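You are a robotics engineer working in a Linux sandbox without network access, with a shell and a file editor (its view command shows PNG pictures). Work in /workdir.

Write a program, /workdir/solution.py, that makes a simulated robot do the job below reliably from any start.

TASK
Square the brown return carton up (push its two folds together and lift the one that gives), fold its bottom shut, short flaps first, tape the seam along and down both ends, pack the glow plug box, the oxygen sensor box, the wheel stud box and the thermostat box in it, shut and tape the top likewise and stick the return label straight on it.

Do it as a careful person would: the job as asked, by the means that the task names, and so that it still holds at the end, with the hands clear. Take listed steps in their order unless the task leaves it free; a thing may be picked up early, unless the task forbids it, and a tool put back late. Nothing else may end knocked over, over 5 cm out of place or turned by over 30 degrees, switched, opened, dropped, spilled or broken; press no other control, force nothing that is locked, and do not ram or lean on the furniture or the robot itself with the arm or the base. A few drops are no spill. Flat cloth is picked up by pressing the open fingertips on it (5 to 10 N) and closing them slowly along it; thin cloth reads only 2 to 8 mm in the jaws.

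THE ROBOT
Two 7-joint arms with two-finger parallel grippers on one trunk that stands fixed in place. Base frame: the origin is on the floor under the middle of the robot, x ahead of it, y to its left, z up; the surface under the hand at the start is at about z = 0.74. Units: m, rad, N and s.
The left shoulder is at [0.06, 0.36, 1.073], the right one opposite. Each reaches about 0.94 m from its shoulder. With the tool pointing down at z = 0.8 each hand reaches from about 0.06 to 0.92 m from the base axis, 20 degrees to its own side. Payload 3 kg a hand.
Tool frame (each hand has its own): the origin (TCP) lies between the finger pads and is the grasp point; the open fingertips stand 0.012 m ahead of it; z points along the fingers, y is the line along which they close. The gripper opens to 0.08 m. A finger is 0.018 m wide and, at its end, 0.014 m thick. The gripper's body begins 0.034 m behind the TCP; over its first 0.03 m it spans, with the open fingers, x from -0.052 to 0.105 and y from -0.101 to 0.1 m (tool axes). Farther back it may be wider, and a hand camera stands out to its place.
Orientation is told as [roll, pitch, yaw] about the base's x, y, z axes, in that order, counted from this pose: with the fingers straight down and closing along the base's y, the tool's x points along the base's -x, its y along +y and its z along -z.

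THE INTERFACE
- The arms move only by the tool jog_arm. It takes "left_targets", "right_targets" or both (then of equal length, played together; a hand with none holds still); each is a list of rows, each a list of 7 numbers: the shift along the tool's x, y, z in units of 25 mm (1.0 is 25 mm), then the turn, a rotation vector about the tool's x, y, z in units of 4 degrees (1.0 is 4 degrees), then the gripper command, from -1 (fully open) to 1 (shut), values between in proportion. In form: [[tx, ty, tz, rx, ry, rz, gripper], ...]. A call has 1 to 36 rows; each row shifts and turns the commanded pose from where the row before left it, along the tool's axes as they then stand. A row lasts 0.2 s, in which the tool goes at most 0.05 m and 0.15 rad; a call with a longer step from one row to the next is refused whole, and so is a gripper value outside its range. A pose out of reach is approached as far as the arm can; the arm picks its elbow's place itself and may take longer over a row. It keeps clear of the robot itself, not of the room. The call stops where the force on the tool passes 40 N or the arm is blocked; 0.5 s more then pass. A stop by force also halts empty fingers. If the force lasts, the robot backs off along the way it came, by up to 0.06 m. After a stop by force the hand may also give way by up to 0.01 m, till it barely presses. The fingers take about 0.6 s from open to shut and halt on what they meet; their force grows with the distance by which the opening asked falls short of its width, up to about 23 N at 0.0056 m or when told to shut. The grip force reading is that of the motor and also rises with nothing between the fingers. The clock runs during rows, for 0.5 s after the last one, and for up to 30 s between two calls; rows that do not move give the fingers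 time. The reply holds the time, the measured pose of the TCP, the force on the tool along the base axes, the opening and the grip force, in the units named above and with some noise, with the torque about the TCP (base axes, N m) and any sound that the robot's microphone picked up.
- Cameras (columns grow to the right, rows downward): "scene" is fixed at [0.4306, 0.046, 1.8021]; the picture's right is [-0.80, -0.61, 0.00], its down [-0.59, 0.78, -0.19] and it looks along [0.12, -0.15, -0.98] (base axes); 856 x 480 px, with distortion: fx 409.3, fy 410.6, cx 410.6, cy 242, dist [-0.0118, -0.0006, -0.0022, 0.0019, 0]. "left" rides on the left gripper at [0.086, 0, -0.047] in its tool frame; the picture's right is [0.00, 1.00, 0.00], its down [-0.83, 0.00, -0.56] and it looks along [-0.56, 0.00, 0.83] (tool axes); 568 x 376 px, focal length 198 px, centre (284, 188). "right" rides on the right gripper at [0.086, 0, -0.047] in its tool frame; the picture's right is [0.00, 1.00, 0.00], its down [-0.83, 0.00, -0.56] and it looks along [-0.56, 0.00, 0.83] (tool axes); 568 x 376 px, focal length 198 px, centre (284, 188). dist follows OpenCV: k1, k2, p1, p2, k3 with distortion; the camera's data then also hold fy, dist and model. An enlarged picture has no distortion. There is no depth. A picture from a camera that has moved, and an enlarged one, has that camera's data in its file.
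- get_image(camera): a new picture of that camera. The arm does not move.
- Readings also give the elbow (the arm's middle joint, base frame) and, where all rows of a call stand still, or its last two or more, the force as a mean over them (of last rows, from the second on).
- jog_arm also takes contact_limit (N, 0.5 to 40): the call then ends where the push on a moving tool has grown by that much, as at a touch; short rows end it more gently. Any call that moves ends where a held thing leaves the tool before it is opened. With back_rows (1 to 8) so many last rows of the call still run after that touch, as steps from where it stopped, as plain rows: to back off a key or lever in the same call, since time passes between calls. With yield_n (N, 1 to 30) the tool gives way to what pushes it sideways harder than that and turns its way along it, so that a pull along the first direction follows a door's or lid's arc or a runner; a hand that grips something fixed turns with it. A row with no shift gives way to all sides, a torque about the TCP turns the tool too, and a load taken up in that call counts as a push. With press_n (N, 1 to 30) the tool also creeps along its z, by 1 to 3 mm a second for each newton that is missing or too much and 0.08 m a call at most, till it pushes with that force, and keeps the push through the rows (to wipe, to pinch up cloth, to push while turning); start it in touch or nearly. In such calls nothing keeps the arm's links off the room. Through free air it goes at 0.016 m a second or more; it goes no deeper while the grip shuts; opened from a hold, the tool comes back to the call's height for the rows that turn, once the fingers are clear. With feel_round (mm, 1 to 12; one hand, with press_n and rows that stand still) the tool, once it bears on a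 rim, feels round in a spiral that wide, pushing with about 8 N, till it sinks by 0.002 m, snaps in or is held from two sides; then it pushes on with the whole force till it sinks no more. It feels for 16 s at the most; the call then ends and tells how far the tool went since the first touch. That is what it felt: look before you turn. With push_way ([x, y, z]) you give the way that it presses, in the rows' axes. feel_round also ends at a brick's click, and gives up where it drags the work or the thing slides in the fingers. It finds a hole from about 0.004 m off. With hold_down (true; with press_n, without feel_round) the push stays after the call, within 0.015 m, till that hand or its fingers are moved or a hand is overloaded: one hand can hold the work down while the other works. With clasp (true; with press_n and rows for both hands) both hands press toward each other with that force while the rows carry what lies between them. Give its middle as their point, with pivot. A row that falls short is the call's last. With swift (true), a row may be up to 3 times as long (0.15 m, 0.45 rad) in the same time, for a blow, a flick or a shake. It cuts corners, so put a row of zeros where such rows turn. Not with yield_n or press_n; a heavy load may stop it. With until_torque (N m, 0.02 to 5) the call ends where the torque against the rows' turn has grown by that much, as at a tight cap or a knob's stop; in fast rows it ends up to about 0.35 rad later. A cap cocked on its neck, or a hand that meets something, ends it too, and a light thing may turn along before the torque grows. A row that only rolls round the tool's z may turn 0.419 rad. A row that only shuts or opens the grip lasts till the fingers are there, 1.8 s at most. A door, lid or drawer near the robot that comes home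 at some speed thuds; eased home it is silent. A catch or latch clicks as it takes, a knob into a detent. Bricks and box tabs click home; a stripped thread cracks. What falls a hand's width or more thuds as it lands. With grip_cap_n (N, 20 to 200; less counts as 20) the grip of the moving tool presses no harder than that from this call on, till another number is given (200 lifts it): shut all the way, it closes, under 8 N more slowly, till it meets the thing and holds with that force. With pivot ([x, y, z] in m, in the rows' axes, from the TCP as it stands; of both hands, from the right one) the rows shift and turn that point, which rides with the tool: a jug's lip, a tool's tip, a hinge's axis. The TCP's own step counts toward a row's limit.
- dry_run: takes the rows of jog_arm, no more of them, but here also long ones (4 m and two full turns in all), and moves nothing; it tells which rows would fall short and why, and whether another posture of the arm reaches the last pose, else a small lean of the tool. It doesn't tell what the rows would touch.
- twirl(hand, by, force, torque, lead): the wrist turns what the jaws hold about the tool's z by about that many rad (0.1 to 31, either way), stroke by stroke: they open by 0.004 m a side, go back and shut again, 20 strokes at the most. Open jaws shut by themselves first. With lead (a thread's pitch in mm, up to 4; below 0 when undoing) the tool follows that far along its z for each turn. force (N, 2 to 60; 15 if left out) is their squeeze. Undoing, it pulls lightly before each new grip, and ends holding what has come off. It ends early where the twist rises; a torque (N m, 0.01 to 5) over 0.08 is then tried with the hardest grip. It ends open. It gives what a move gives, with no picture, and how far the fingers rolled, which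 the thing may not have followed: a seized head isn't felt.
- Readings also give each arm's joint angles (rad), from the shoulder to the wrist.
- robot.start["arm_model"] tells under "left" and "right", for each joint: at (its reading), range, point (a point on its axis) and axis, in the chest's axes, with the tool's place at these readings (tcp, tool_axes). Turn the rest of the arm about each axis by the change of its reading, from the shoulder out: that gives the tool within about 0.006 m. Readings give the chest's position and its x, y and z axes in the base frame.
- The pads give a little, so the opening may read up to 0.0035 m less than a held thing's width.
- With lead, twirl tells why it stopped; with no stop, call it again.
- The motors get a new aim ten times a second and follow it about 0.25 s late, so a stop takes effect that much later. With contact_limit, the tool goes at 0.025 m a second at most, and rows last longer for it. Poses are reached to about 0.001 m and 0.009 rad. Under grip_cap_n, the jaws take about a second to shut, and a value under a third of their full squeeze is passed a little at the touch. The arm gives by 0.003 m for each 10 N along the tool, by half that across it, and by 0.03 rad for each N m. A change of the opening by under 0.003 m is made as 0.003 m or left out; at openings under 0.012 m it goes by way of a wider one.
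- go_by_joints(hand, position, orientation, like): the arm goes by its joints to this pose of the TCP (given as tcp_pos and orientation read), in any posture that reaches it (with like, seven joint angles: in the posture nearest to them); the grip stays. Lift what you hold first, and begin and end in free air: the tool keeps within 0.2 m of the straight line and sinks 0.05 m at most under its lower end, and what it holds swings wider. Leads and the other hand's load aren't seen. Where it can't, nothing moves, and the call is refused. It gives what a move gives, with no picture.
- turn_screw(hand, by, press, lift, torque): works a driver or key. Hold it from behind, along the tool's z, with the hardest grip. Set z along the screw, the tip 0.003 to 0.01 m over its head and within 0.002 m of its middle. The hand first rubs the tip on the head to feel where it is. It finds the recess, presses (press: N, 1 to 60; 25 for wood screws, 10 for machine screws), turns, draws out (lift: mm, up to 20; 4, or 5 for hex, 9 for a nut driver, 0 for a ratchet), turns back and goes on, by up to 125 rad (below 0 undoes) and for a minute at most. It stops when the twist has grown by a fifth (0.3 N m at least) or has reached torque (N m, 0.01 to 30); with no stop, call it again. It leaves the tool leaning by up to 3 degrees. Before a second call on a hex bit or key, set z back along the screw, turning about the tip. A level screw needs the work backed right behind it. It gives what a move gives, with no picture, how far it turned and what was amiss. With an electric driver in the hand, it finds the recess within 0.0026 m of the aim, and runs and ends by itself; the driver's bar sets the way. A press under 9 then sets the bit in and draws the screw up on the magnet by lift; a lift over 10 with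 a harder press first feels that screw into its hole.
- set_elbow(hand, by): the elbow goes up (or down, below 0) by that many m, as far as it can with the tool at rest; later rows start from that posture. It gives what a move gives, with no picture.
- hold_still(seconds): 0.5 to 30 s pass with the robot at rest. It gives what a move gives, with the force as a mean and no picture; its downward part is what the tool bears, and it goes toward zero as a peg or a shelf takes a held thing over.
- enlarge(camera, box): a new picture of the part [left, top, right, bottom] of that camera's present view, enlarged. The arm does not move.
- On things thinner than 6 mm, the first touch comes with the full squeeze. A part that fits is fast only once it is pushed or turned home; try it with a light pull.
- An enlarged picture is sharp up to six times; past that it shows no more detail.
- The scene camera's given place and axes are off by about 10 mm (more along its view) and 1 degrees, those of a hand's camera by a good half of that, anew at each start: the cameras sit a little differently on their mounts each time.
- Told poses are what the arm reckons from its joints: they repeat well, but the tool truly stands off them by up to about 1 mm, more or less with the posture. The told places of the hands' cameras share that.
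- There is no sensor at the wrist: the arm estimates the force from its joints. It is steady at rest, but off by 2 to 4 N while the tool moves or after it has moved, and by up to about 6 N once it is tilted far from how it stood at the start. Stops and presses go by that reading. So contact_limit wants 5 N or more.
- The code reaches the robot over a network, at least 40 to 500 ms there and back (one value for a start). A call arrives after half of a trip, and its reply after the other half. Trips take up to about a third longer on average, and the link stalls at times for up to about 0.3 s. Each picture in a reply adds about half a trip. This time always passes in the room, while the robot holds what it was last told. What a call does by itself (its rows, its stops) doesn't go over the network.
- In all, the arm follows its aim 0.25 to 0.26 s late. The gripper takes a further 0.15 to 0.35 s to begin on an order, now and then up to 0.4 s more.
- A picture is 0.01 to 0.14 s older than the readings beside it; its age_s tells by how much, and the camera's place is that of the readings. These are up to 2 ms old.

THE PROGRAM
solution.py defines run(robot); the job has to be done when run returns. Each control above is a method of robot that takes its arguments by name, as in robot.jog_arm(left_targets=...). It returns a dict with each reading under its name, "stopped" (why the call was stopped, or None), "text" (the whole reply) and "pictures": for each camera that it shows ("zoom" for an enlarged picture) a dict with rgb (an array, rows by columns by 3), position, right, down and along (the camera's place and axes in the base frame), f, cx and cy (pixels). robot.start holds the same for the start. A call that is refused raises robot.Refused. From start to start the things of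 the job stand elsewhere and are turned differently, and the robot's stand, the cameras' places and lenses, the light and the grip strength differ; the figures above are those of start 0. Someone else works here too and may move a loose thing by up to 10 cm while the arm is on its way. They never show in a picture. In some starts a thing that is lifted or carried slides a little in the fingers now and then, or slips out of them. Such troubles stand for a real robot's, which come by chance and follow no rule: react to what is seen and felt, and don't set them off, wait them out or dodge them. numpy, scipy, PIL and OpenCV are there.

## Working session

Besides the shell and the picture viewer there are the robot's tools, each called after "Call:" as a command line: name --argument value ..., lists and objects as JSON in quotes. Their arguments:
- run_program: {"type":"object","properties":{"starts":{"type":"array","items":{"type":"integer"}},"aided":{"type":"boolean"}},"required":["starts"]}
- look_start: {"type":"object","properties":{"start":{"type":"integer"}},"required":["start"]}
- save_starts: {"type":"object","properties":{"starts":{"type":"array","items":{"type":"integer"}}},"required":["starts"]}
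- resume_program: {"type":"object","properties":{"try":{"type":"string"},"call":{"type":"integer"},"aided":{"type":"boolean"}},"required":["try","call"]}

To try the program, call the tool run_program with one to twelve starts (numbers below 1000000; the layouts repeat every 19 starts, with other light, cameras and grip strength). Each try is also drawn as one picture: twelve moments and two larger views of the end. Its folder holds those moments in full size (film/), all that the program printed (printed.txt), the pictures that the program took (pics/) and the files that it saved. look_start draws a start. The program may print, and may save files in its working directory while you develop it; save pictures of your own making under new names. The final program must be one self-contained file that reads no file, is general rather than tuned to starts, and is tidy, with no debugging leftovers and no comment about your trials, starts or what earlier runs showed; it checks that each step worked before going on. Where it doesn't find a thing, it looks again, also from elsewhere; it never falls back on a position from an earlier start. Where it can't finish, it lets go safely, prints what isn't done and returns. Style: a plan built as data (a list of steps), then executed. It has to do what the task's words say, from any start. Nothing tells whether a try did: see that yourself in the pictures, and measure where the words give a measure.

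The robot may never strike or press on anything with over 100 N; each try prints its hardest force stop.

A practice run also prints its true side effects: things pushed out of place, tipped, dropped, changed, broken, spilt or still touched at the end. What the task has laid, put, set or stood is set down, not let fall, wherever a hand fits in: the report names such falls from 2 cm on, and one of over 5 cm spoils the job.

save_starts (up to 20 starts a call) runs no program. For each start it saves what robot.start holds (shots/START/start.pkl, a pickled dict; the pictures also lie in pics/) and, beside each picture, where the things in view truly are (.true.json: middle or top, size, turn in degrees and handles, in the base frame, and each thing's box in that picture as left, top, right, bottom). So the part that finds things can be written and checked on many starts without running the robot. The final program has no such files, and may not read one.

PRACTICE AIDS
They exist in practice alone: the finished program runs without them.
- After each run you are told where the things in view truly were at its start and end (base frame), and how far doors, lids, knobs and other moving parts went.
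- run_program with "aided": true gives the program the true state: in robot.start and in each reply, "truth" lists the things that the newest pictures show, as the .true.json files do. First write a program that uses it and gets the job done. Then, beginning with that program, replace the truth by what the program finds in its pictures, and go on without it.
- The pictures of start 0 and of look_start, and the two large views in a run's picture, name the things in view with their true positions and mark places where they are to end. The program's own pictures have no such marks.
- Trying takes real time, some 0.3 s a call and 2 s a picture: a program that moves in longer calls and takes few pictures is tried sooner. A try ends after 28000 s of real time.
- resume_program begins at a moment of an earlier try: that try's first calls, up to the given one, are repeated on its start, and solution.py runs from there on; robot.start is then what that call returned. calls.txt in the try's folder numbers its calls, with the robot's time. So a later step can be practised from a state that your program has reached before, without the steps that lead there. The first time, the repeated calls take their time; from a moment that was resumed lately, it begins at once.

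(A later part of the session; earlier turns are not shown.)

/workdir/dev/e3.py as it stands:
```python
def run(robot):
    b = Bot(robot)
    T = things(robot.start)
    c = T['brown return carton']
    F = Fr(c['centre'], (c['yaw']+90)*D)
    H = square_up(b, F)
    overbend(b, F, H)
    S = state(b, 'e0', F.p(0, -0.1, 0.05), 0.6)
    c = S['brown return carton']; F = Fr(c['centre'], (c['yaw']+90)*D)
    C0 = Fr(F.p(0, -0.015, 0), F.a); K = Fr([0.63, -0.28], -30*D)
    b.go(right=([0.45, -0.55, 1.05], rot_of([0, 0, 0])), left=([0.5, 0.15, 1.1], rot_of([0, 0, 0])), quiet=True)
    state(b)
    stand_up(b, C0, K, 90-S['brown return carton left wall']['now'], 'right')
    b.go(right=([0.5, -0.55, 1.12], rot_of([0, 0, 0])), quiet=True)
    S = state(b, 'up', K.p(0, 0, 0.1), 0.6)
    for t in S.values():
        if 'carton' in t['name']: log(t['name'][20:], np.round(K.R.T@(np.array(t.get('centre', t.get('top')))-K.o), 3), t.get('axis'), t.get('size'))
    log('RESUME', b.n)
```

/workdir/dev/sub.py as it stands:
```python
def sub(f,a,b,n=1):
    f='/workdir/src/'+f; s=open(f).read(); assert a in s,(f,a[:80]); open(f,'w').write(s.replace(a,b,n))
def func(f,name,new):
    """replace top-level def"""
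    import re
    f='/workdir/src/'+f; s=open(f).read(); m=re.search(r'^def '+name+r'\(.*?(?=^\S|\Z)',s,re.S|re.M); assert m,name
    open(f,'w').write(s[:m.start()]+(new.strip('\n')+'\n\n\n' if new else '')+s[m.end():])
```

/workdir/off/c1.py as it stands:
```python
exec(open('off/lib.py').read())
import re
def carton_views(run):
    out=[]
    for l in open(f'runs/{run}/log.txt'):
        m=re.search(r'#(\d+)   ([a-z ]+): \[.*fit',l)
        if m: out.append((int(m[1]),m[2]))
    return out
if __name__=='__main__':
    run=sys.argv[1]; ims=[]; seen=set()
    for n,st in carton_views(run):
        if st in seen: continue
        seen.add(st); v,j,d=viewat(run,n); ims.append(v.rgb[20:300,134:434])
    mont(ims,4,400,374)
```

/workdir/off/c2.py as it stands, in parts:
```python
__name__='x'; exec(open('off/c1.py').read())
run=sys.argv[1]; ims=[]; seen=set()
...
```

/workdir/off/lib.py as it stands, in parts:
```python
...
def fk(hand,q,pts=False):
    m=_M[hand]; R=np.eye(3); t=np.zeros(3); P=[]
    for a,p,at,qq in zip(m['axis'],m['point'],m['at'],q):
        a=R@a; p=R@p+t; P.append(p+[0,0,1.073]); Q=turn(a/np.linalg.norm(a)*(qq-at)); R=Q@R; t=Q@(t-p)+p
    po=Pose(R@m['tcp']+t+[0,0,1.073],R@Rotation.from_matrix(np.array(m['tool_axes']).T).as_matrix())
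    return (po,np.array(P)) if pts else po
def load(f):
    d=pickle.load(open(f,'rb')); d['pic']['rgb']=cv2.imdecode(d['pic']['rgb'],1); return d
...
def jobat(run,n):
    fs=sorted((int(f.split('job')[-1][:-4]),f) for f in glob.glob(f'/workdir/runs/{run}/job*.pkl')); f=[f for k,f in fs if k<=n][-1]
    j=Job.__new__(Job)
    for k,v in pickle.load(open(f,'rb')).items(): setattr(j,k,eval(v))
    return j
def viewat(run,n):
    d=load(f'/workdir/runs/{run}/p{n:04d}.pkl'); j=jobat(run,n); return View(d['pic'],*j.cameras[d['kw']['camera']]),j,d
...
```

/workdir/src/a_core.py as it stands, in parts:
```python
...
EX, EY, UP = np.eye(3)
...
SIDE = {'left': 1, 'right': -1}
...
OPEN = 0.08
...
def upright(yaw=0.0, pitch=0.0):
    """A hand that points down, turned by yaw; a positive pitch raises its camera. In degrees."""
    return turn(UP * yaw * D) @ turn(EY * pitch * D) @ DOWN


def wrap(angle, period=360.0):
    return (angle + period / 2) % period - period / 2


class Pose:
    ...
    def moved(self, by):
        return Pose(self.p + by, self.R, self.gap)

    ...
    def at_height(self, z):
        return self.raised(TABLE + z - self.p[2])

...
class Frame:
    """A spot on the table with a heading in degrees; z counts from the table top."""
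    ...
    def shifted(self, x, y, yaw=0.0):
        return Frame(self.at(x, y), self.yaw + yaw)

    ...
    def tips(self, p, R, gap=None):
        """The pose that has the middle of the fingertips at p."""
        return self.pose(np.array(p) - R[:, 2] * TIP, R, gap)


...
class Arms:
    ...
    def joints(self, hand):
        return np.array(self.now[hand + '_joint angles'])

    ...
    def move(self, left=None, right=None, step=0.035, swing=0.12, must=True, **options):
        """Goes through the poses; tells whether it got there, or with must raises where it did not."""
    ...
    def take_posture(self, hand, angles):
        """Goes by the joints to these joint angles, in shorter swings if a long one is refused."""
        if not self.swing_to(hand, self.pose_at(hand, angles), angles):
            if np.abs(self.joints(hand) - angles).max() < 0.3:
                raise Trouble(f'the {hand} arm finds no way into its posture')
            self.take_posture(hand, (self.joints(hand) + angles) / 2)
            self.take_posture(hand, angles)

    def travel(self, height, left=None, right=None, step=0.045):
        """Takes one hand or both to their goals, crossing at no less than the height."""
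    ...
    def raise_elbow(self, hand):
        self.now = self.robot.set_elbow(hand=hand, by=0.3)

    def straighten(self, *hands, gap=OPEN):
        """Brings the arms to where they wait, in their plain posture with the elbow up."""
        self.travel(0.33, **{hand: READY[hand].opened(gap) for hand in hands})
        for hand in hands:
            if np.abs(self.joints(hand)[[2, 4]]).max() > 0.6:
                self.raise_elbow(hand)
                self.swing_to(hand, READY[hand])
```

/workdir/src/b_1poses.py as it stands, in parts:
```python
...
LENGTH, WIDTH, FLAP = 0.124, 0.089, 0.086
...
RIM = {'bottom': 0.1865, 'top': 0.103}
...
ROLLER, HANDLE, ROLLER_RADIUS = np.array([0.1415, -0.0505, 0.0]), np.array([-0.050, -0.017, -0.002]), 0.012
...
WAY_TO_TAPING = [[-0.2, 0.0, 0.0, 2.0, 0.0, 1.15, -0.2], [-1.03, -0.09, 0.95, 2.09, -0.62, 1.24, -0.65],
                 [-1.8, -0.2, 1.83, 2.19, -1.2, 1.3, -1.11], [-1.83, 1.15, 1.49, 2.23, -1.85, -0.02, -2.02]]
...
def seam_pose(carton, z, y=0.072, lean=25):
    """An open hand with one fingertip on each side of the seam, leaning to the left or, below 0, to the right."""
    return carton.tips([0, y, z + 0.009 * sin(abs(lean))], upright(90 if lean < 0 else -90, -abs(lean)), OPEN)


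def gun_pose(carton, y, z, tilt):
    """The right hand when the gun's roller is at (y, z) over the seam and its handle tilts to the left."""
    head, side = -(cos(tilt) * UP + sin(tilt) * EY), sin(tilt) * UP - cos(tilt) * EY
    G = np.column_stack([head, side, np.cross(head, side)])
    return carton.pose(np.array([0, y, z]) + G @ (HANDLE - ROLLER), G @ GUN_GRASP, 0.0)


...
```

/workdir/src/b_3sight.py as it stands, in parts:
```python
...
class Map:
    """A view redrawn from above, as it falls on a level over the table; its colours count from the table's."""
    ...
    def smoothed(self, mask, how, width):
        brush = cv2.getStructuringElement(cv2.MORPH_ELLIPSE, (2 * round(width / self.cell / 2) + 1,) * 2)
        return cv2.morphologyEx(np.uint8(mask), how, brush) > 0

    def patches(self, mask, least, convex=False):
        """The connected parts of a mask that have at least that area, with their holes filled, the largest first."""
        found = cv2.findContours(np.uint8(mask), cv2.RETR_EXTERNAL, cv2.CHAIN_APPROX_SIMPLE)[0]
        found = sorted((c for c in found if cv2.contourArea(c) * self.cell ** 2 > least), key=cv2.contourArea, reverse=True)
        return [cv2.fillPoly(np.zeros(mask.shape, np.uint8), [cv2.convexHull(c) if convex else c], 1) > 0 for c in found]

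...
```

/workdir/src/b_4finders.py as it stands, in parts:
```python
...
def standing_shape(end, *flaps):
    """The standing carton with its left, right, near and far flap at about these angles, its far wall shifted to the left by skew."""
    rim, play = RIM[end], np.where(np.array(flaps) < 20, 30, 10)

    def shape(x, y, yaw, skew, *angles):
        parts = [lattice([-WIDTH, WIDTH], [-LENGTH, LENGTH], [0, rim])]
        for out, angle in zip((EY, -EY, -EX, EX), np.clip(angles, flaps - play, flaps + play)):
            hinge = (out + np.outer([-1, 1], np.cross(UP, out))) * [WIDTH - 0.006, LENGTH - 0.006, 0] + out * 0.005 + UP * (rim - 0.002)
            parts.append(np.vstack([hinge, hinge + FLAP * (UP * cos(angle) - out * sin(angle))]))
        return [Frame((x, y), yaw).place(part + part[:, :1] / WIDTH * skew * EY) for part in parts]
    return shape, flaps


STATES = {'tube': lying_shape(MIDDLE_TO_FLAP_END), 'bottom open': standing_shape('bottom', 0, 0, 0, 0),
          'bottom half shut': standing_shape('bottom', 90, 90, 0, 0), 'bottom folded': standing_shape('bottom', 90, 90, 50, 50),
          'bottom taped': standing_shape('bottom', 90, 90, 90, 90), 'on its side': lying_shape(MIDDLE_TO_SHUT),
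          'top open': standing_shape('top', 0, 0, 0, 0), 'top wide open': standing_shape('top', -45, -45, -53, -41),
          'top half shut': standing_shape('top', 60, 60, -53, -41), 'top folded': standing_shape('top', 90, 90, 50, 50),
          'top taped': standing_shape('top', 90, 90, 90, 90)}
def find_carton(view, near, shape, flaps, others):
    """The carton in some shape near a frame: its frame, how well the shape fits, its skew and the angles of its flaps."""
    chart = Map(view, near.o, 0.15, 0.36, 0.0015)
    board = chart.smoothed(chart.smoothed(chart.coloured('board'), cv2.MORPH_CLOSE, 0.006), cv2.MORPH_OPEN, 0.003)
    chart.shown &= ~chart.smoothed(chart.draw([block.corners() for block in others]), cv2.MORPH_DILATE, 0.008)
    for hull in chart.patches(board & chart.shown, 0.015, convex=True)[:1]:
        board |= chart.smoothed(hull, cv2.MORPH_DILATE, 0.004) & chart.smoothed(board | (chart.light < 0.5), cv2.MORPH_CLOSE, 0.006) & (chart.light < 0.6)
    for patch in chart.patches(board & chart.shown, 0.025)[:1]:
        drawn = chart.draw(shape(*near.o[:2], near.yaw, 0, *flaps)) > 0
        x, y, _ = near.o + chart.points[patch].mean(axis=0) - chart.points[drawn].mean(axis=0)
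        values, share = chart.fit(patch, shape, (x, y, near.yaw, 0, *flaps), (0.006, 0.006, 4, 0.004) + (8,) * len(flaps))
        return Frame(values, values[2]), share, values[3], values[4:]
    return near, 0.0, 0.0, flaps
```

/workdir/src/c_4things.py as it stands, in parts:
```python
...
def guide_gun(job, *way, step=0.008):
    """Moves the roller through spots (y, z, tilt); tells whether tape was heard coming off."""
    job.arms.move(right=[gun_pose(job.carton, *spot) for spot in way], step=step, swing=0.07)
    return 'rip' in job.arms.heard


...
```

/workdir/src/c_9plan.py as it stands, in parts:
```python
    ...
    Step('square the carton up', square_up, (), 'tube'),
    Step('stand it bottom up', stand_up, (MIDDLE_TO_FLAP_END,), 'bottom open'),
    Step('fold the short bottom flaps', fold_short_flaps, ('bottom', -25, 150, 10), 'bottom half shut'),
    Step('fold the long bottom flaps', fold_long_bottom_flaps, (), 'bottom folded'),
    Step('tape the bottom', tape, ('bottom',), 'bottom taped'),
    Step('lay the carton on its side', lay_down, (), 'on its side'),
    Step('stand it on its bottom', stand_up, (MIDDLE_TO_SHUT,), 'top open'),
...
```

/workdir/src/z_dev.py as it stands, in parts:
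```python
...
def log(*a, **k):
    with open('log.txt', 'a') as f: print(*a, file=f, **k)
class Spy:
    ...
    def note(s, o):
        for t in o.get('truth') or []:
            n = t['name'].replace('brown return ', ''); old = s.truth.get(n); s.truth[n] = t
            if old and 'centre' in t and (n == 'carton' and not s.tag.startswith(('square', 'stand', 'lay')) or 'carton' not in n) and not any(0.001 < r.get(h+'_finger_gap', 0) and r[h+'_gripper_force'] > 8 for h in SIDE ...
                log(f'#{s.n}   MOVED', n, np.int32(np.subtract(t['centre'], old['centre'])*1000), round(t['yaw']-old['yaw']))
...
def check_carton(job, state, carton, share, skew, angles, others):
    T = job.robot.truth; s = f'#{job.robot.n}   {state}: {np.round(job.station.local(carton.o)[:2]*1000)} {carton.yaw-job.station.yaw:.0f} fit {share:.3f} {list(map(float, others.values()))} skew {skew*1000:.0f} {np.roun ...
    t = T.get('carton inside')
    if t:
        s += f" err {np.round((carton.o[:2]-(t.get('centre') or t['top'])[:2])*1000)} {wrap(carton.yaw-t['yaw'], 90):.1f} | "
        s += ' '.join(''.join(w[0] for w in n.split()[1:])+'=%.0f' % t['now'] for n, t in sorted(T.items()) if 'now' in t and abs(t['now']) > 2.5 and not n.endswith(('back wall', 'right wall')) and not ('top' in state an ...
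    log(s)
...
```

View /workdir/view/a.png

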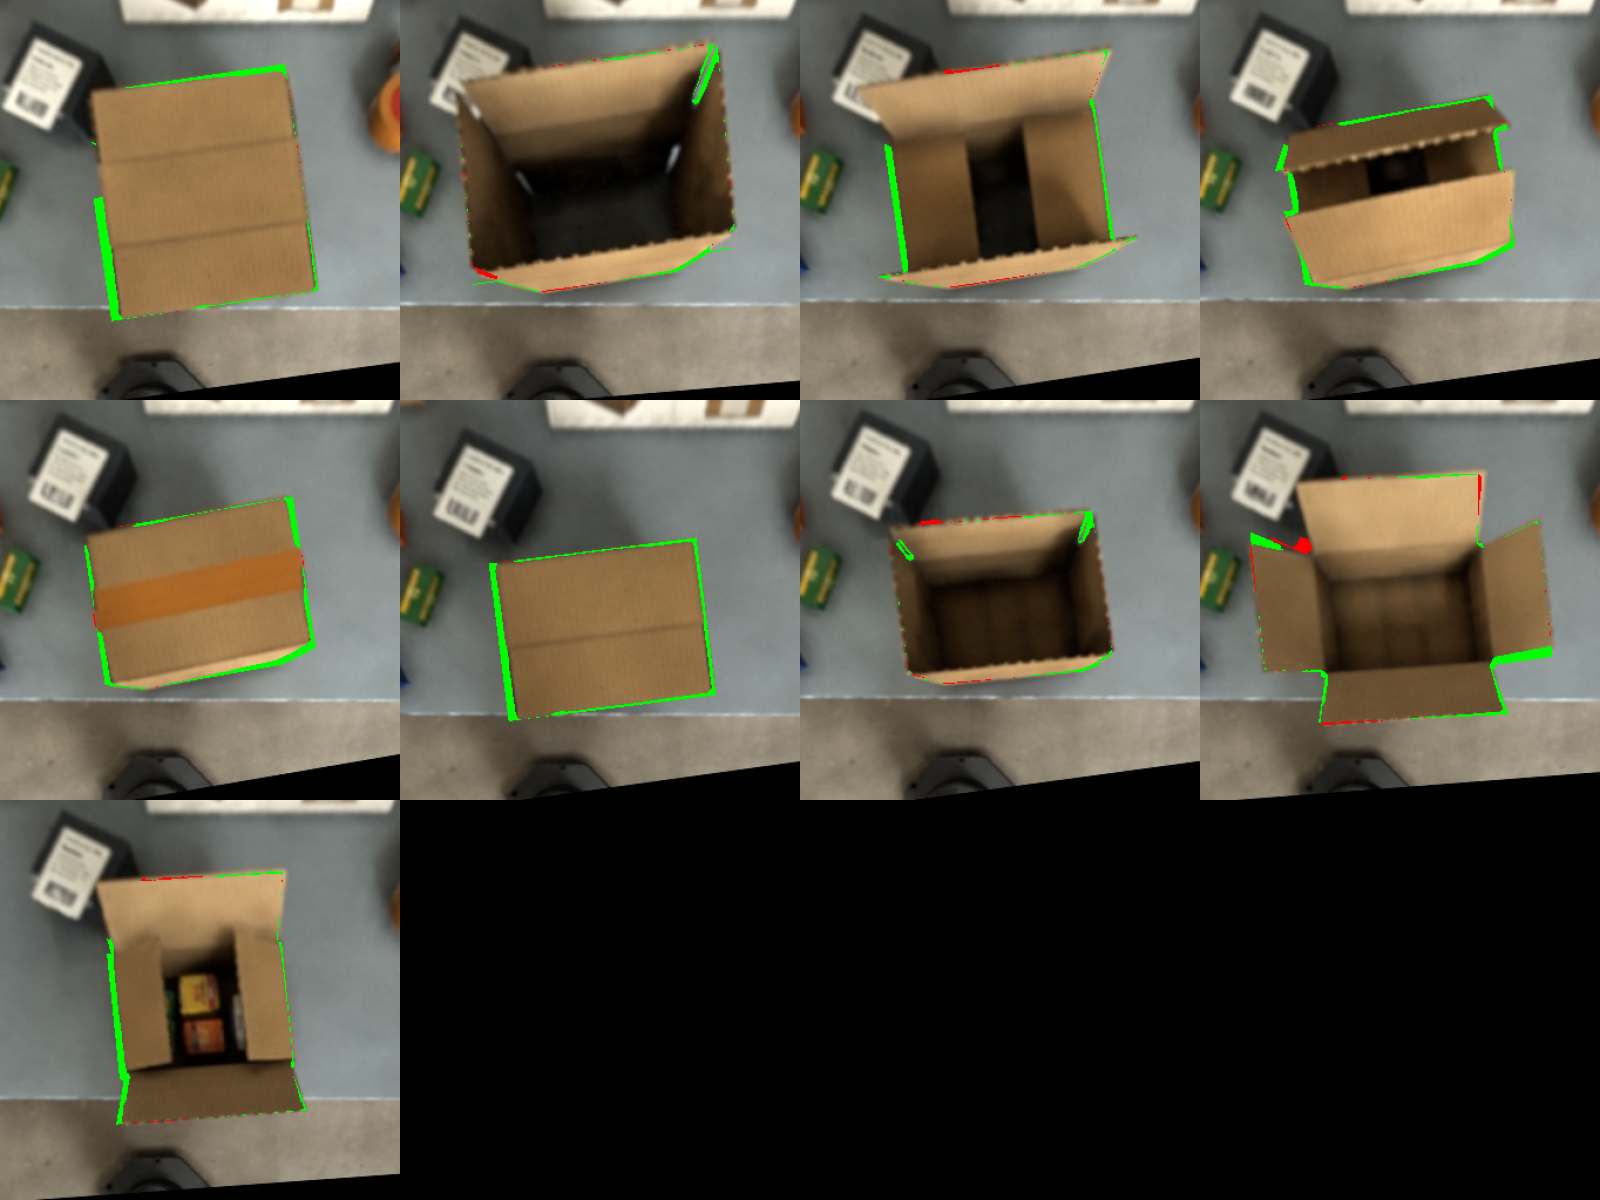

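```bash
cd /workdir && cat > off/c3.py <<'E'
__name__='x'; exec(open('off/c1.py').read())
import collections
def truth_of(d,st):
    T={t['name'].replace('brown return ',''):t for t in d['truth']}
    if 'carton' not in T and 'carton inside' not in T and 'carton back wall' not in T: return None
    lw=d['all'].get('carton left wall',{}).get('now',88)
    if st in('tube','on its side'):
        t=T.get('carton back wall') or T.get('carton')
        return t and (np.array(t['centre'][:2]),t.get('yaw'))
    if 'carton inside' not in T: return None
    t=T['carton inside']; return np.array((t.get('centre') or t['top'])[:2])+[0,-0.087/np.tan(lw*D)],t['yaw']
def data(pat):
    for r in sorted(glob.glob('runs/'+pat)):
        run=r[5:]; cnt=collections.Counter()
        for n,st in carton_views(run):
            v,j,d=viewat(run,n); j2=jobat(run,n+12)
            if st=='bottom open' and 'short' in d['tag']: st='bottom half shut'
            cnt[st]+=1; t=truth_of(d,st)
            if cnt[st]<3 and t: yield run,st,v,j2.carton or j.carton,j.things(),t
def ev(DATA):
    out=collections.defaultdict(list)
    for run,st,v,near,things,(c,yaw) in DATA:
        f,share,skew,ang=find_carton(v,near,*STATES[st],things)
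        out[st].append([*((f.o[:2]-c)*1000),wrap(f.yaw-(yaw if yaw is not None else f.yaw),90),share*100,skew*1000,*ang])
    for st,a in out.items(): a=np.array(a); print('%-17s'%st,len(a),np.round(a.mean(0),1),np.round(a.std(0)[:3],1))
E
cat > /tmp/a.py <<'E'
exec(open('off/c3.py').read())
DATA=list(data('088*'))
ev(DATA)
oldfit=Map.fit
for w in (0.003,0.006):
    Map.fit=lambda s,p,*a: oldfit(s,s.smoothed(p,cv2.MORPH_DILATE,w),*a); print(w); ev(DATA)
E
time python3 /tmp/a.py
```

```text
tube              4 [-0.2 -0.2  0.  94.8  1.7] [0.6 3.7 0. ]
bottom open       4 [ 3.9 -0.2 -0.7 97.6 -4.6  1.7  3.4 -2.4  1.7] [0.8 3.8 0.2]
bottom half shut  6 [ 4.2  3.5 -0.3 96.1 -1.5 79.5 91.2 -1.   3. ] [1.1 1.4 0.4]
bottom folded     5 [-1.2  1.5 -1.  95.1 -4.2 94.8 93.2 58.3 47.9] [1.1 1.3 0.5]
bottom taped      4 [ 0.1  0.1 -0.7 94.4 -1.9 91.3 90.  95.5 92.9] [1.6 1.9 0.8]
on its side       3 [-0.5  1.3 -0.2 93.3  1.2] [0.2 0.2 0.9]
top open          3 [ 3.6 -0.3 -0.3 97.8  4.   1.5  3.4  3.9  2.8] [0.5 1.  0.7]
top wide open     6 [ -2.9   0.4  -0.4  96.7   3.9 -36.8 -37.8 -46.8 -61.1] [2.  1.  0.8]
top half shut     4 [ -3.9   3.2  -0.4  96.1   3.9  56.8  55.2 -45.8 -37. ] [6.2 1.6 1.1]
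top folded        1 [ 0.6  1.3 -1.8 95.4 10.4 54.1 91.5 57.8 55.5] [0. 0. 0.]
top taped         2 [ 3.5  1.7 -0.4 95.2 10.1 86.  94.  75.5 89.1] [0.8 0.1 0.5]
0.003
tube              4 [-0.2  0.2  0.  96.4  0.2] [0.6 2.1 0. ]
bottom open       4 [ 2.6  1.5 -0.5 98.1 -4.7  2.2  1.7  3.3  0.4] [0.9 1.8 0.3]
bottom half shut  6 [ 2.9  1.7 -0.2 96.9 -1.3 87.5 87.4  0.5  1.3] [0.6 1.9 0.3]
bottom folded     5 [-0.5  1.4 -0.5 96.7 -3.7 94.4 93.2 54.3 48.7] [0.7 0.8 0.2]
bottom taped      4 [ 0.8 -0.  -0.6 96.1 -2.  92.9 92.6 93.8 94.1] [0.9 2.3 0.7]
on its side       3 [-0.2  0.9  0.1 95.5  0.9] [0.3 1.4 0.1]
top open          3 [ 2.   0.3 -0.3 98.3  4.1  1.2  2.1  0.4  0.8] [0.4 0.8 0.3]
top wide open     6 [ -1.4   1.1  -0.2  97.5   3.3 -37.8 -40.3 -50.  -51.9] [1.5 1.  0.5]
top half shut     4 [ -4.4   2.2  -0.3  97.1   3.5  58.6  56.3 -46.7 -39.4] [6.6 0.7 0.7]
top folded        1 [ 0.9  1.1 -0.3 97.3  7.8 86.4 89.2 54.  53.2] [0. 0. 0.]
top taped         2 [ 2.5  1.3 -0.1 97.1  7.8 84.1 95.4 94.6 85.1] [0.3 0.2 0.4]
0.006
tube              4 [-0.4 -1.   0.  97.6  1.9] [0.3 1.4 0. ]
bottom open       4 [ 1.1  1.3 -0.5 98.2 -5.   1.3  0.7 -0.2 -1.3] [0.6 1.3 0.3]
bottom half shut  6 [ 1.4  0.8 -0.3 97.5 -2.2 92.7 85.1  2.2 -0.6] [0.9 1.3 0.3]
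bottom folded     5 [ 0.3  1.2 -0.5 97.7 -4.  93.8 97.2 50.4 49.1] [0.6 0.7 0.3]
bottom taped      4 [ 1.3  0.3 -0.1 97.6 -2.2 94.8 92.  93.9 94.4] [0.6 1.4 0.3]
on its side       3 [-0.2 -0.3 -0.2 97.1  1.1] [0.3 1.4 0.4]
top open          3 [ 0.1  0.1 -0.3 98.3  4.   0.1  1.   2.2 -1.2] [0.5 1.6 0.6]
top wide open     6 [ -0.6   0.5   0.2  98.1   2.6 -40.9 -41.7 -52.6 -45.9] [0.9 0.8 0.3]
top half shut     4 [ -3.1   1.3   0.   97.9   2.4  59.3  57.6 -49.5 -39.5] [4.9 0.3 0.7]
top folded        1 [ 1.8  1.1 -0.2 97.9  5.3 92.6 88.1 48.7 54.4] [0. 0. 0.]
top taped         2 [ 2.5  1.7 -0.3 97.7  5.  91.2 92.5 90.8 90.4] [0.1 0.3 0. ]
real	0m27.310s
user	0m25.733s
sys	0m1.466s
```

```bash
cd /workdir && python3 - <<'E'
exec(open('/workdir/dev/sub.py').read())
sub('b_4finders.py',"rim, play = RIM[end], np.where(np.array(flaps) < 20, 30, 10)","rim, play = RIM[end], np.where(np.array(flaps) < 0, 40, 12)")
sub('b_4finders.py',"""    for patch in chart.patches(board & chart.shown, 0.025)[:1]:
""","""    for patch in chart.patches(chart.smoothed(board & chart.shown, cv2.MORPH_DILATE, GROW), 0.025)[:1]:
""")
sub('b_4finders.py',"[WIDTH - 0.006, LENGTH - 0.006, 0] + out * 0.005 + UP","[WIDTH - NARROW, LENGTH - NARROW, 0] + out * (NARROW - OUT) + UP")
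E
cat > /tmp/a.py <<'E'
exec(open('off/c3.py').read())
DATA=[d for d in data('088*')]
for GROW,NARROW,OUT in ((0.006,0.006,0.003),(0.009,0.004,0.001),(0.009,0.006,0.001)):
    print(GROW,NARROW,OUT); ev([d for d in DATA if d[1] in('tube','bottom open','bottom half shut','bottom folded','top wide open','top half shut')])
E
python3 /tmp/a.py
```

```text
0.006 0.006 0.003
tube              4 [-0.4 -0.7  0.  97.5  1.7] [0.5 2.1 0. ]
bottom open       4 [ 0.9 -0.2 -0.5 98.1 -5.6 -0.8 -0.1  7.7 -2.8] [0.7 2.9 0.6]
bottom half shut  6 [ 1.1  0.6 -0.3 97.5 -1.5 93.5 92.4  0.8 -2. ] [0.9 1.3 0.5]
bottom folded     5 [ 0.3  1.2 -0.3 97.8 -4.5 94.  97.8 49.4 47.8] [0.7 0.7 0.2]
top wide open     6 [  0.3   0.6   0.3  98.1   2.7 -44.  -44.8 -56.3 -45.2] [1.1 0.8 0.3]
top half shut     4 [ -2.8   1.2  -0.3  97.9   3.   61.   61.9 -52.  -42. ] [5.7 0.2 0.7]
0.009 0.004 0.001
tube              4 [-1.1 -0.4  0.  97.8  1.2] [0.7 0.5 0. ]
bottom open       4 [ 0.1 -2.3 -0.2 98.  -5.5 -1.7  2.2  4.4 -2.8] [0.7 5.3 0.2]
bottom half shut  6 [-0.7  0.4 -0.2 98.1 -1.8 93.7 90.5  4.1 -2.6] [0.8 0.4 0.3]
bottom folded     5 [ 1.   1.1 -0.3 97.8 -4.  93.3 95.8 52.2 50.9] [0.6 0.5 0.1]
top wide open     6 [  0.4   0.7   0.2  98.1   2.7 -43.1 -44.1 -55.8 -44.7] [0.7 0.6 0.3]
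top half shut     4 [ -2.8   1.    0.   98.1   2.7  58.3  59.1 -51.6 -41.4] [5.9 0.4 0.6]
0.009 0.006 0.001
tube              4 [-1.1 -0.4  0.  97.8  1.2] [0.7 0.5 0. ]
bottom open       4 [-0.1 -2.3  0.1 97.9 -5.4 -1.7  2.4  7.9 -3. ] [0.7 3.7 0.4]
bottom half shut  6 [-1.   0.1 -0.3 98.  -2.3 95.4 84.2  4.3 -2.8] [1.  0.6 0.4]
bottom folded     5 [ 1.1  1.2 -0.4 97.5 -3.7 95.  98.5 47.6 49.9] [0.5 0.6 0.2]
top wide open     6 [  0.2  -0.2   0.4  98.    2.3 -44.3 -42.6 -55.5 -42.9] [0.6 0.6 0.2]
top half shut     4 [ -2.8   0.5  -0.1  97.8   2.7  56.8  61.  -51.3 -40.5] [5.3 0.3 0.5]
```

```bash
cd /workdir && python3 - <<'E'
exec(open('/workdir/dev/sub.py').read())
sub('b_4finders.py',"cv2.MORPH_DILATE, GROW)","cv2.MORPH_DILATE, 0.009)")
sub('b_4finders.py',"[WIDTH - NARROW, LENGTH - NARROW, 0] + out * (NARROW - OUT) + UP","[WIDTH - 0.006, LENGTH - 0.006, 0] + out * 0.005 + UP")
E
cat src/t2.py; grep -h "hold |" runs/088_start{61,69,70}/log.txt | sed 's/.*@@//'; sed -n '583,584p' runs/088_start61/calls.txt | cut -c1-300; python3 - <<'E'
exec(open('off/lib.py').read())
for r,n in (('088_start61',584),('088_start61',703),('088_start70',251),('088_start70',323)):
    d=load(f'runs/{r}/p{n:04d}.pkl')
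    for h in SIDE:
        q=d[h+'_joint angles']; p,P=fk(h,q,True); print(r,h,np.array(q),'elbow',P[3],'wrist',P[4],'j7',P[6],'tcp',p.p)
E
```

```text
import re, copy
class Rec(Arms):
    def __init__(s, real): s.__dict__.update(real.__dict__); s.aim=dict(real.aim); s.seq=[]
    def reaches(s, **w): return True
    def wait(s, t): pass
    def pose(s, h): return s.aim[h]
    def raise_elbow(s, h): pass
    def gap(s, h): return 0.0034
    def force(s, h): return np.array([0, 9.*SIDE[h], 9])
    def move(s, left=None, right=None, **k):
        ways={h: w if isinstance(w,list) else [w] for h,w in (('left',left),('right',right)) if w}
        G=list(zip(*ways.values()))
        for i,goals in enumerate(G):
            for h,g in zip(ways,goals): s.aim[h]=g.opened(0.04)
            s.seq.append(dict(s.aim))
        return True
def dry(job, fn, **state):
    j=copy.copy(job); j.arms=Rec(job.arms); j.__dict__.update(state); fn(j); park(j); S=j.arms.seq
    d=lambda a,b: max(np.linalg.norm(a[h].p-b[h].p)+0.1*np.linalg.norm(rotvec(a[h].R.T@b[h].R)) for h in SIDE)
    while len(S)>36: S.pop(1+int(np.argmin([d(S[i-1],S[i])+d(S[i],S[i+1]) for i in range(1,len(S)-1)])))
    rows,_=job.arms.rows({h:[x[h] for x in S] for h in SIDE},9.0,9.0)
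    try: t=job.robot._r.dry_run(**{h+'_targets':r for h,r in rows.items()})['text']
    except job.robot.Refused as e: return 'REF'
    out=''.join(f"{m[1]}{m[2]}/{len(S)}{m[3].split()[-1][:3]}{float(m[4])*1000:.0f}" for m in re.finditer(r'(\w)\w+ hand would fall short: row (\d+).*?\(row \d+: (.*?); short by ([\d.]+)',t))
    return out or '.'
def script(job):
    global say,snap,slide_blank,log
    A=job.arms; A.straighten(*SIDE); park(job); out=log; log=say=snap=slide_blank=lambda *a,**k: None
    for x,y in ((0.475,-0.25),(0.475,-0.18),(0.52,-0.23),(0.56,-0.26),(0.56,-0.14),(0.6,-0.22),(0.62,-0.14),(0.635,-0.18),(0.655,-0.15)):
      for yaw in (2,7,12):
        c=Frame((x,y),yaw)
        out(x,y,yaw,*[dry(job,f,carton=c,station=c,lying_place=c.shifted(0.03,0)) for f in (lambda j: fold_short_flaps(j,'bottom',-25,150,1),fold_long_bottom_flaps,lay_down,splay_flaps,lambda j: fold_short_flaps(j,'top',-58,108,1),fold_long_top_flaps)])
 [0.6, 0.5, 0.1, 1.9, 0.5, 0.5, -1.1]
 [0.4, 0.8, 0.5, 1.3, -0.4, 1.1, -0.4]
 [0.3, 0.7, 0.5, 1.8, 0.1, 0.4, -0.9]
 [0.5, 0.7, 0.3, 1.7, 0.4, 0.4, -1.2]
 [0.5, 0.7, 0.3, 1.8, 0.4, 0.4, -1.1]
 [0.5, 0.7, 0.3, 1.8, 0.4, 0.4, -1.1]
 [0.4, 0.5, 0.4, 1.9, 0.2, 0.5, -0.9]
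 [0.5, 0.8, 0.5, 1.3, -0.4, 1.2, -0.4]
 [0.8, 0.5, -0.1, 1.8, 0.7, 0.6, -1.2]
 [1.0, 0.5, -0.4, 1.8, 0.8, 0.7, -1.3]
 [0.4, 0.5, 0.2, 1.8, 0.4, 0.5, -1.1]
 [0.4, 0.8, 0.4, 1.2, -0.3, 1.2, -0.5]
583 1076.5 s jog_arm
584 1076.7 s get_image
088_start61 left [ 0.05  1.16  1.4   1.18 -1.13  1.57 -0.28] elbow [0.35 0.26 1.19] wrist [ 0.56 -0.07  1.22] j7 [ 0.59 -0.15  1.12] tcp [ 0.59 -0.15  1.02]
088_start61 right [ 0.18  0.97  1.    1.86 -2.3   1.78 -2.13] elbow [ 0.33 -0.24  1.21] wrist [0.36 0.1  1.02] j7 [0.48 0.14 0.95] tcp [0.57 0.12 0.94]
088_start61 left [ 0.11  1.2   1.41  1.1  -1.17  1.61 -0.31] elbow [0.35 0.25 1.18] wrist [ 0.56 -0.08  1.22] j7 [ 0.6  -0.16  1.11] tcp [ 0.6  -0.16  1.01]
088_start61 right [ 0.19  0.96  0.98  1.85 -2.28  1.76 -2.13] elbow [ 0.33 -0.24  1.22] wrist [0.37 0.1  1.02] j7 [0.48 0.14 0.96] tcp [0.58 0.12 0.94]
088_start70 left [ 0.75  0.51 -0.12  1.78  0.65  0.61 -1.24] elbow [0.23 0.21 1.31] wrist [0.51 0.01 1.12] j7 [ 0.61 -0.04  1.03] tcp [ 0.61 -0.09  0.94]
088_start70 right [-1.39  0.86  1.83  2.37 -2.3   0.8  -1.62] elbow [ 0.18 -0.57  1.29] wrist [ 0.45 -0.3   1.22] j7 [ 0.54 -0.2   1.17] tcp [ 0.63 -0.19  1.13]
088_start70 left [ 0.96  0.55 -0.36  1.76  0.8   0.68 -1.31] elbow [0.22 0.19 1.3 ] wrist [0.51 0.01 1.12] j7 [ 0.61 -0.05  1.03] tcp [ 0.61 -0.09  0.94]
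088_start70 right [-1.4   0.92  1.83  2.38 -2.32  0.81 -1.67] elbow [ 0.18 -0.58  1.28] wrist [ 0.45 -0.31  1.21] j7 [ 0.54 -0.21  1.17] tcp [ 0.63 -0.2   1.14]
```

```bash
cd /workdir && cat > src/t4.py <<'E'
import re
def dr(job, **ways):
    rows,_=job.arms.rows(ways,0.06,2.0)
    t=job.robot._r.dry_run(**{h+'_targets':r for h,r in rows.items()})['text']; n=len(next(iter(rows.values())))
    return ''.join(f"{m[1]}{m[2]}/{n}{m[3].split()[-1][:3]}{float(m[4])*1000:.0f}" for m in re.finditer(r'(\w)\w+ hand would fall short: row (\d+).*?\(row \d+: (.*?); short by ([\d.]+)',t)) or '.'
def J(job,h): return np.round(job.arms.joints(h),2).tolist(), np.round(job.arms.now[h+'_elbow'],2).tolist()
def script(job):
    A=job.arms
    for xy,yaw,ends in (((0.59,-0.2),5,('bottom','top')),((0.5,-0.24),4,('top',)),((0.645,-0.15),6,('top',))):
      for end in ends:
        job.carton=c=Frame(xy,yaw); rim=RIM[end]; top,wall=rim+ROLLER_RADIUS,LENGTH+ROLLER_RADIUS
        A.straighten(*SIDE); log('==',xy,yaw,end)
        for a in WAY_TO_TAPING: A.take_posture('right',a)
        guide_gun(job,(-0.20,0.24,-30),(-wall-0.03,rim+0.02,-50),(-wall,rim-0.04,-50),(-wall,top+0.012,-25),(-0.116,top,10),step=0.03)
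        A.travel(rim+0.13,left=seam_pose(c,rim+0.08)); A.raise_elbow('left')
        for y,lean in ((0.072,25),(0.072,35),(0.085,35),(0.072,45)):
            ok=A.move(left=seam_pose(c,rim,y,lean),must=False); log(' hold',y,lean,ok,dr(job,right=[gun_pose(c,yy,top,10) for yy in np.arange(-0.06,0.031,0.01)]),end=';')
        log()
        A.move(left=[seam_pose(c,rim+0.04),seam_pose(c,rim+0.24,0.5,0)])
        guide_gun(job,(0.116,top,10),(wall,top+0.007,40),(wall+0.01,rim+0.004,70),step=0.03)
        for tilt,by in ((70,0),(80,0),(80,-0.1),(70,0),(70,-0.15),(80,0)):
            ok=A.move(right=gun_pose(c,wall,rim,tilt),must=False)
            if by: A.now=job.robot.set_elbow(hand='right',by=by)
            log(tilt,by,ok,*J(job,'right'),*[dr(job,left=[seam_pose(c,rim+z,y,0) for y,z in ((0.16,0.26),(0.05,0.2))]+[seam_pose(c.shifted(x,0),rim+z,y,lean) for z in (0.15,0.1,0.05,-0.005)]) for x,y,lean in ((0,0.02,0),(0,0.07,0),(0.03,0.07,0),(-0.03,0.02,0),(0,-0.04,0))])
        A.move(right=[gun_pose(c,*s) for s in ((wall+0.06,rim+0.07,55),(0.08,0.25,10))],must=False); A.raise_elbow('right')
E
cd src; ./B t4.py
```

```text
(no output)
```

Call:
run_program --starts '[8]' --aided true

```text
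start 8: the program ran to its end; ended at 253 s after 247 calls; force stops 0; side effects: none; picture: runs/089_start8/film.png
truly, at the start (base frame, m): brown return carton middle [0.742, -0.166, 0.742], turned -93.0 degrees; glow plug box middle [0.603, 0.112, 0.754], turned -115.0 degrees; brown return carton inside top [0.698, -0.164, 0.828], turned -93.0 degrees; oxygen sensor box middle [0.635, 0.235, 0.762], turned -16.0 degrees; wheel stud box middle [0.738, 0.109, 0.76], turned 43.0 degrees; thermostat box middle [0.726, 0.011, 0.765], turned -116.0 degrees; return label middle [0.874, 0.045, 0.815], turned -105.0 degrees; brown return carton back bottom flap middle [0.64, -0.331, 0.752], turned to 0.0 degrees (shut 90.0, open 0.0); brown return carton front bottom flap middle [0.649, -0.161, 0.742], turned to 0.0 degrees (shut 90.0, open 0.0); brown return carton left bottom flap middle [0.654, -0.126, 0.749], turned to 0.0 degrees (shut 90.0, open 0.0); brown return carton back wall middle [0.734, -0.336, 0.752], turned to 178.0 degrees (shut 90.0, open 0.0); brown return carton left wall middle [0.744, -0.131, 0.749], turned to 2.0 degrees (shut 90.0, open 0.0); brown return carton back top flap middle [0.827, -0.341, 0.752], turned to 0.0 degrees (shut 90.0, open 0.0); label feeder middle [0.9, 0.039, 0.777], turned -105.0 degrees
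truly, at the end (base frame, m): brown return carton middle [0.742, -0.166, 0.742], turned -93.0 degrees; glow plug box middle [0.603, 0.112, 0.754], turned -115.0 degrees; brown return carton inside top [0.698, -0.164, 0.828], turned -93.0 degrees; oxygen sensor box middle [0.635, 0.235, 0.762], turned -16.0 degrees; wheel stud box middle [0.738, 0.109, 0.76], turned 43.0 degrees; thermostat box middle [0.726, 0.011, 0.765], turned -116.0 degrees; return label middle [0.874, 0.045, 0.815], turned -105.0 degrees; brown return carton left bottom flap middle [0.654, -0.126, 0.749], turned to 0.0 degrees (shut 90.0, open 0.0)
truly, parts that move: brown return carton back bottom flap turns from 90 (shut) to 0 (open) degrees: 0 at the start, 0 to 0 on the way, 0 at the end; brown return carton front bottom flap turns from 90 (shut) to 0 (open) degrees: 0 at the start, 0 to 0 on the way, 0 at the end; brown return carton left bottom flap turns from 90 (shut) to 0 (open) degrees: 0 at the start, 0 to 0 on the way, 0 at the end; brown return carton back wall turns from 90 (shut) to 0 (open) degrees: 178 at the start, 178 to 178 on the way, 178 at the end; brown return carton left wall turns from 90 (shut) to 0 (open) degrees: 2 at the start, 2 to 2 on the way, 2 at the end; brown return carton back top flap turns from 90 (shut) to 0 (open) degrees: 0 at the start, 0 to 0 on the way, 0 at the end; brown return carton left top flap turns from 90 (shut) to 0 (open) degrees: 0 at the start, 0 to 0 on the way, 0 at the end; brown return carton front top flap turns from 90 (shut) to 0 (open) degrees: 0 at the start, 0 to 0 on the way, 0 at the end
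```

```bash
cd /workdir && dev/LL
```

```text
##### 089_start8
== (0.59, -0.2) 5 bottom
 hold 0.072 25 True r7/10arm9; hold 0.072 35 True r8/10arm9; hold 0.085 35 True r9/10arm9; hold 0.072 45 True r9/10arm9;
70 0 True [0.12, 0.73, 1.03, 1.94, -2.13, 1.68, -2.16] [0.29, -0.26, 1.28] . . . l11/14arm22 l10/14arm17
80 0 True [0.26, 0.8, 0.92, 1.88, -2.17, 1.75, -2.28] [0.3, -0.23, 1.26] . . . l11/14arm22 l10/14arm13
80 -0.1 True [-0.01, 1.24, 1.31, 1.93, -2.65, 2.04, -2.55] [0.37, -0.28, 1.16] l12/13arm40 l12/13arm10 l14/14arm17 l10/14arm11 l10/14str6
70 0 True [-0.09, 1.14, 1.36, 1.99, -2.52, 1.96, -2.37] [0.36, -0.3, 1.19] l11/13arm20 l12/13arm40 . l11/14arm33 l10/14str6
70 -0.15 True [-0.13, 1.44, 1.49, 2.02, -2.84, 2.09, -2.59] [0.38, -0.32, 1.11] l11/13arm34 l13/13arm28 . l11/14arm23 l10/14str6
80 0 True [-0.03, 1.31, 1.35, 1.94, -2.73, 2.07, -2.6] [0.37, -0.29, 1.14] l11/13arm26 l13/13arm55 l14/14arm18 l10/14arm7 l10/14str6
== (0.59, -0.2) 5 top
 hold 0.072 25 True r7/10arm7; hold 0.072 35 True r8/10arm5; hold 0.085 35 True r9/10arm4; hold 0.072 45 True r10/10arm7;
70 0 True [0.11, 0.99, 1.05, 1.93, -2.33, 1.82, -2.13] [0.34, -0.26, 1.21] l10/13arm58 l10/13arm53 . l10/14arm33 l10/14arm51
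80 0 True [0.24, 1.04, 0.94, 1.84, -2.35, 1.86, -2.24] [0.33, -0.22, 1.19] l10/13arm58 l10/13arm36 . l10/14arm33 l10/14arm34
80 -0.1 True [0.02, 1.44, 1.24, 1.88, -2.83, 2.07, -2.53] [0.37, -0.28, 1.09] l10/13arm40 l12/13arm20 l14/14arm46 l10/14arm23 l10/14arm30
70 0 True [-0.05, 1.34, 1.29, 1.97, -2.71, 2.02, -2.36] [0.38, -0.3, 1.12] l10/13arm33 l12/13arm50 l13/14arm20 l10/14arm29 l10/14arm33
70 -0.15 True [-0.09, 1.46, 1.34, 1.98, -2.85, 2.06, -2.45] [0.38, -0.31, 1.09] l10/13arm34 l12/13arm20 l14/14arm33 l10/14arm22 l10/14arm27
80 0 True [0.05, 1.36, 1.2, 1.88, -2.74, 2.04, -2.47] [0.37, -0.27, 1.11] l10/13arm41 l12/13arm40 l13/14arm10 l10/14arm30 l10/14arm36
== (0.5, -0.24) 4 top
 hold 0.072 25 True r6/10arm4; hold 0.072 35 True r7/10arm9; hold 0.085 35 True r8/10arm9; hold 0.072 45 True r8/10arm6;
70 0 True [0.03, 0.95, 1.18, 2.2, -2.24, 2.01, -2.01] [0.33, -0.27, 1.23] l6/13arm27 l6/13arm27 l6/14arm27 l6/14arm27 l6/14arm27
80 0 True [0.17, 1.01, 1.06, 2.11, -2.27, 2.06, -2.13] [0.33, -0.24, 1.21] l6/13arm47 l6/13arm47 l6/14arm47 l6/14arm47 l6/14arm47
80 -0.1 True [-0.01, 1.36, 1.25, 2.15, -2.7, 2.28, -2.4] [0.37, -0.28, 1.11] l7/13arm10 l7/13arm10 l7/14arm10 l7/14arm10 l7/14arm10
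70 0 True [-0.1, 1.27, 1.32, 2.24, -2.58, 2.21, -2.22] [0.37, -0.31, 1.15] l7/13arm25 l7/13arm25 l7/14arm25 l7/14arm25 l7/14arm25
70 -0.15 True [-0.15, 1.5, 1.37, 2.26, -2.86, 2.3, -2.43] [0.38, -0.33, 1.08] l8/13arm17 l8/13arm17 l8/14arm17 l8/14arm17 l8/14arm17
80 0 True [-0.02, 1.38, 1.25, 2.16, -2.72, 2.29, -2.41] [0.38, -0.29, 1.11] l7/13arm8 l7/13arm8 l7/14arm8 l7/14arm8 l7/14arm8
== (0.645, -0.15) 6 top
 hold 0.072 25 True r5/10arm7; hold 0.072 35 True r6/10arm4; hold 0.085 35 True r8/10arm12; hold 0.072 45 True r8/10arm7;
70 0 True [0.27, 1.04, 0.92, 1.65, -2.34, 1.67, -2.2] [0.33, -0.22, 1.19] . . . l11/14arm20 l11/14arm38
80 0 True [0.37, 1.12, 0.85, 1.55, -2.37, 1.71, -2.34] [0.32, -0.19, 1.16] . . . l12/14arm20 l11/14str26
80 -0.1 True [0.15, 1.47, 1.23, 1.58, -2.84, 1.89, -2.59] [0.36, -0.24, 1.08] l13/13arm27 . . l13/14arm20 l11/14str24
70 0 True [0.08, 1.36, 1.24, 1.68, -2.72, 1.85, -2.41] [0.37, -0.26, 1.11] l12/13arm20 . . l12/14arm10 l11/14str24
70 -0.15 True [0.05, 1.47, 1.32, 1.69, -2.85, 1.89, -2.49] [0.37, -0.26, 1.08] l13/13arm46 . . l13/14arm30 l11/14str24
80 0 True [0.19, 1.39, 1.16, 1.58, -2.75, 1.87, -2.52] [0.36, -0.23, 1.1] l13/13arm46 . . l13/14arm40 l11/14str24
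END 111 t=253
```

```bash
cd /workdir && cat > off/arm2.py <<'E'
exec(open('off/lib.py').read())
def chain(h,q):
    p,P=fk(h,q,True); return [P[0],P[3],P[4],P[6],p.p]
def seg(a,b): return a+np.linspace(0,1,25)[:,None]*(b-a)
def dist(ql,qr):
    L,R=chain('left',ql),chain('right',qr)
    return np.array([[np.linalg.norm(seg(L[i],L[i+1])[:,None]-seg(R[j],R[j+1])[None],axis=2).min() for j in range(1,4)] for i in range(0,4)])
if __name__=='__main__':
  for r,n in (('088_start61',584),('088_start61',703),('088_start61',794),('088_start70',251),('088_start70',323)):
    d=load(f'runs/{r}/p{n:04d}.pkl'); print(np.int32(dist(d['left_joint angles'],d['right_joint angles'])*1000).tolist())
  print(np.int32(dist([0.4,0.8,0.5,1.3,-0.4,1.1,-0.4],[0.12, 0.73, 1.03, 1.94, -2.13, 1.68, -2.16])*1000).tolist())
E
python3 off/arm2.py
```

```text
[[233, 233, 291], [187, 193, 250], [232, 325, 317], [253, 317, 276]]
[[211, 211, 277], [172, 178, 243], [234, 330, 324], [260, 328, 287]]
[[188, 188, 247], [158, 160, 220], [236, 333, 326], [264, 334, 293]]
[[562, 534, 534], [331, 222, 222], [330, 209, 182], [348, 218, 182]]
[[556, 530, 530], [331, 223, 222], [331, 212, 187], [353, 224, 187]]
[[202, 202, 283], [107, 112, 172], [218, 234, 213], [314, 301, 249]]
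```

```bash
cd /workdir && python3 - <<'E'
s=open('src/t4.py').read()
s=s[:s.index('def script')]+'''def script(job):
    A=job.arms
    for xy,yaw,ends in (((0.59,-0.2),3,('top',)),((0.48,-0.24),2,('bottom','top',)),((0.65,-0.15),4,('bottom','top',)),((0.53,-0.24),10,('top',))):
      for end in ends:
        job.carton=c=Frame(xy,yaw); rim=RIM[end]; top,wall=rim+ROLLER_RADIUS,LENGTH+ROLLER_RADIUS
        A.straighten(*SIDE); log('==',xy,yaw,end)
        for a in WAY_TO_TAPING: A.take_posture('right',a)
        try:
          guide_gun(job,(-0.20,0.24,-30),(-wall-0.03,rim+0.02,-50),(-wall,rim-0.04,-50),(-wall,top+0.012,-25),(-0.116,top,10),step=0.04)
          guide_gun(job,(0.116,top,10),(wall,top+0.007,40),(wall+0.01,rim+0.004,70),step=0.04)
          def way(x,y,yaw): return [c.tips([xx,yy,rim+z],upright(yw,0),OPEN) for xx,yy,z,yw in ((0,0.5,0.26,-90),(x,0.16,0.24,yaw),(x,y,0.17,yaw),(x,y,0.08,yaw),(x,y,-0.005,yaw))]
          A.move(left=way(0,0,0)[0])
          log(*[dr(job,left=way(*v)[1:]) for v in ((0,0.02,180),(0.035,0.02,180),(0.06,0.02,180),(0.035,0.04,180),(0.06,0.04,180),(0.035,0.04,-150),(0.06,0.04,-150))])
          A.move(left=way(np.interp(xy[0],[0.5,0.6],[0.06,0.035]),0.04,180)); log(*J(job,'left'))
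          guide_gun(job,(wall-0.008,rim-0.008,70),(wall-0.008,rim-0.043,70),(wall+0.015,rim-0.043,70),step=0.02)
          A.move(left=way(np.interp(xy[0],[0.5,0.6],[0.06,0.035]),0.04,180)[::-1])
        except Trouble as e: A.move(left=A.aim['left'].at_height(0.4),must=False); A.move(left=A.aim['left'].moved(EY*0.3),must=False)
        A.move(right=[gun_pose(c,*s) for s in ((wall+0.06,rim+0.07,55),(0.08,0.25,10))],must=False); A.raise_elbow('right')
'''
open('src/t4.py','w').write(s)
E
cd src; ./B t4.py
```

```text
(no output)
```

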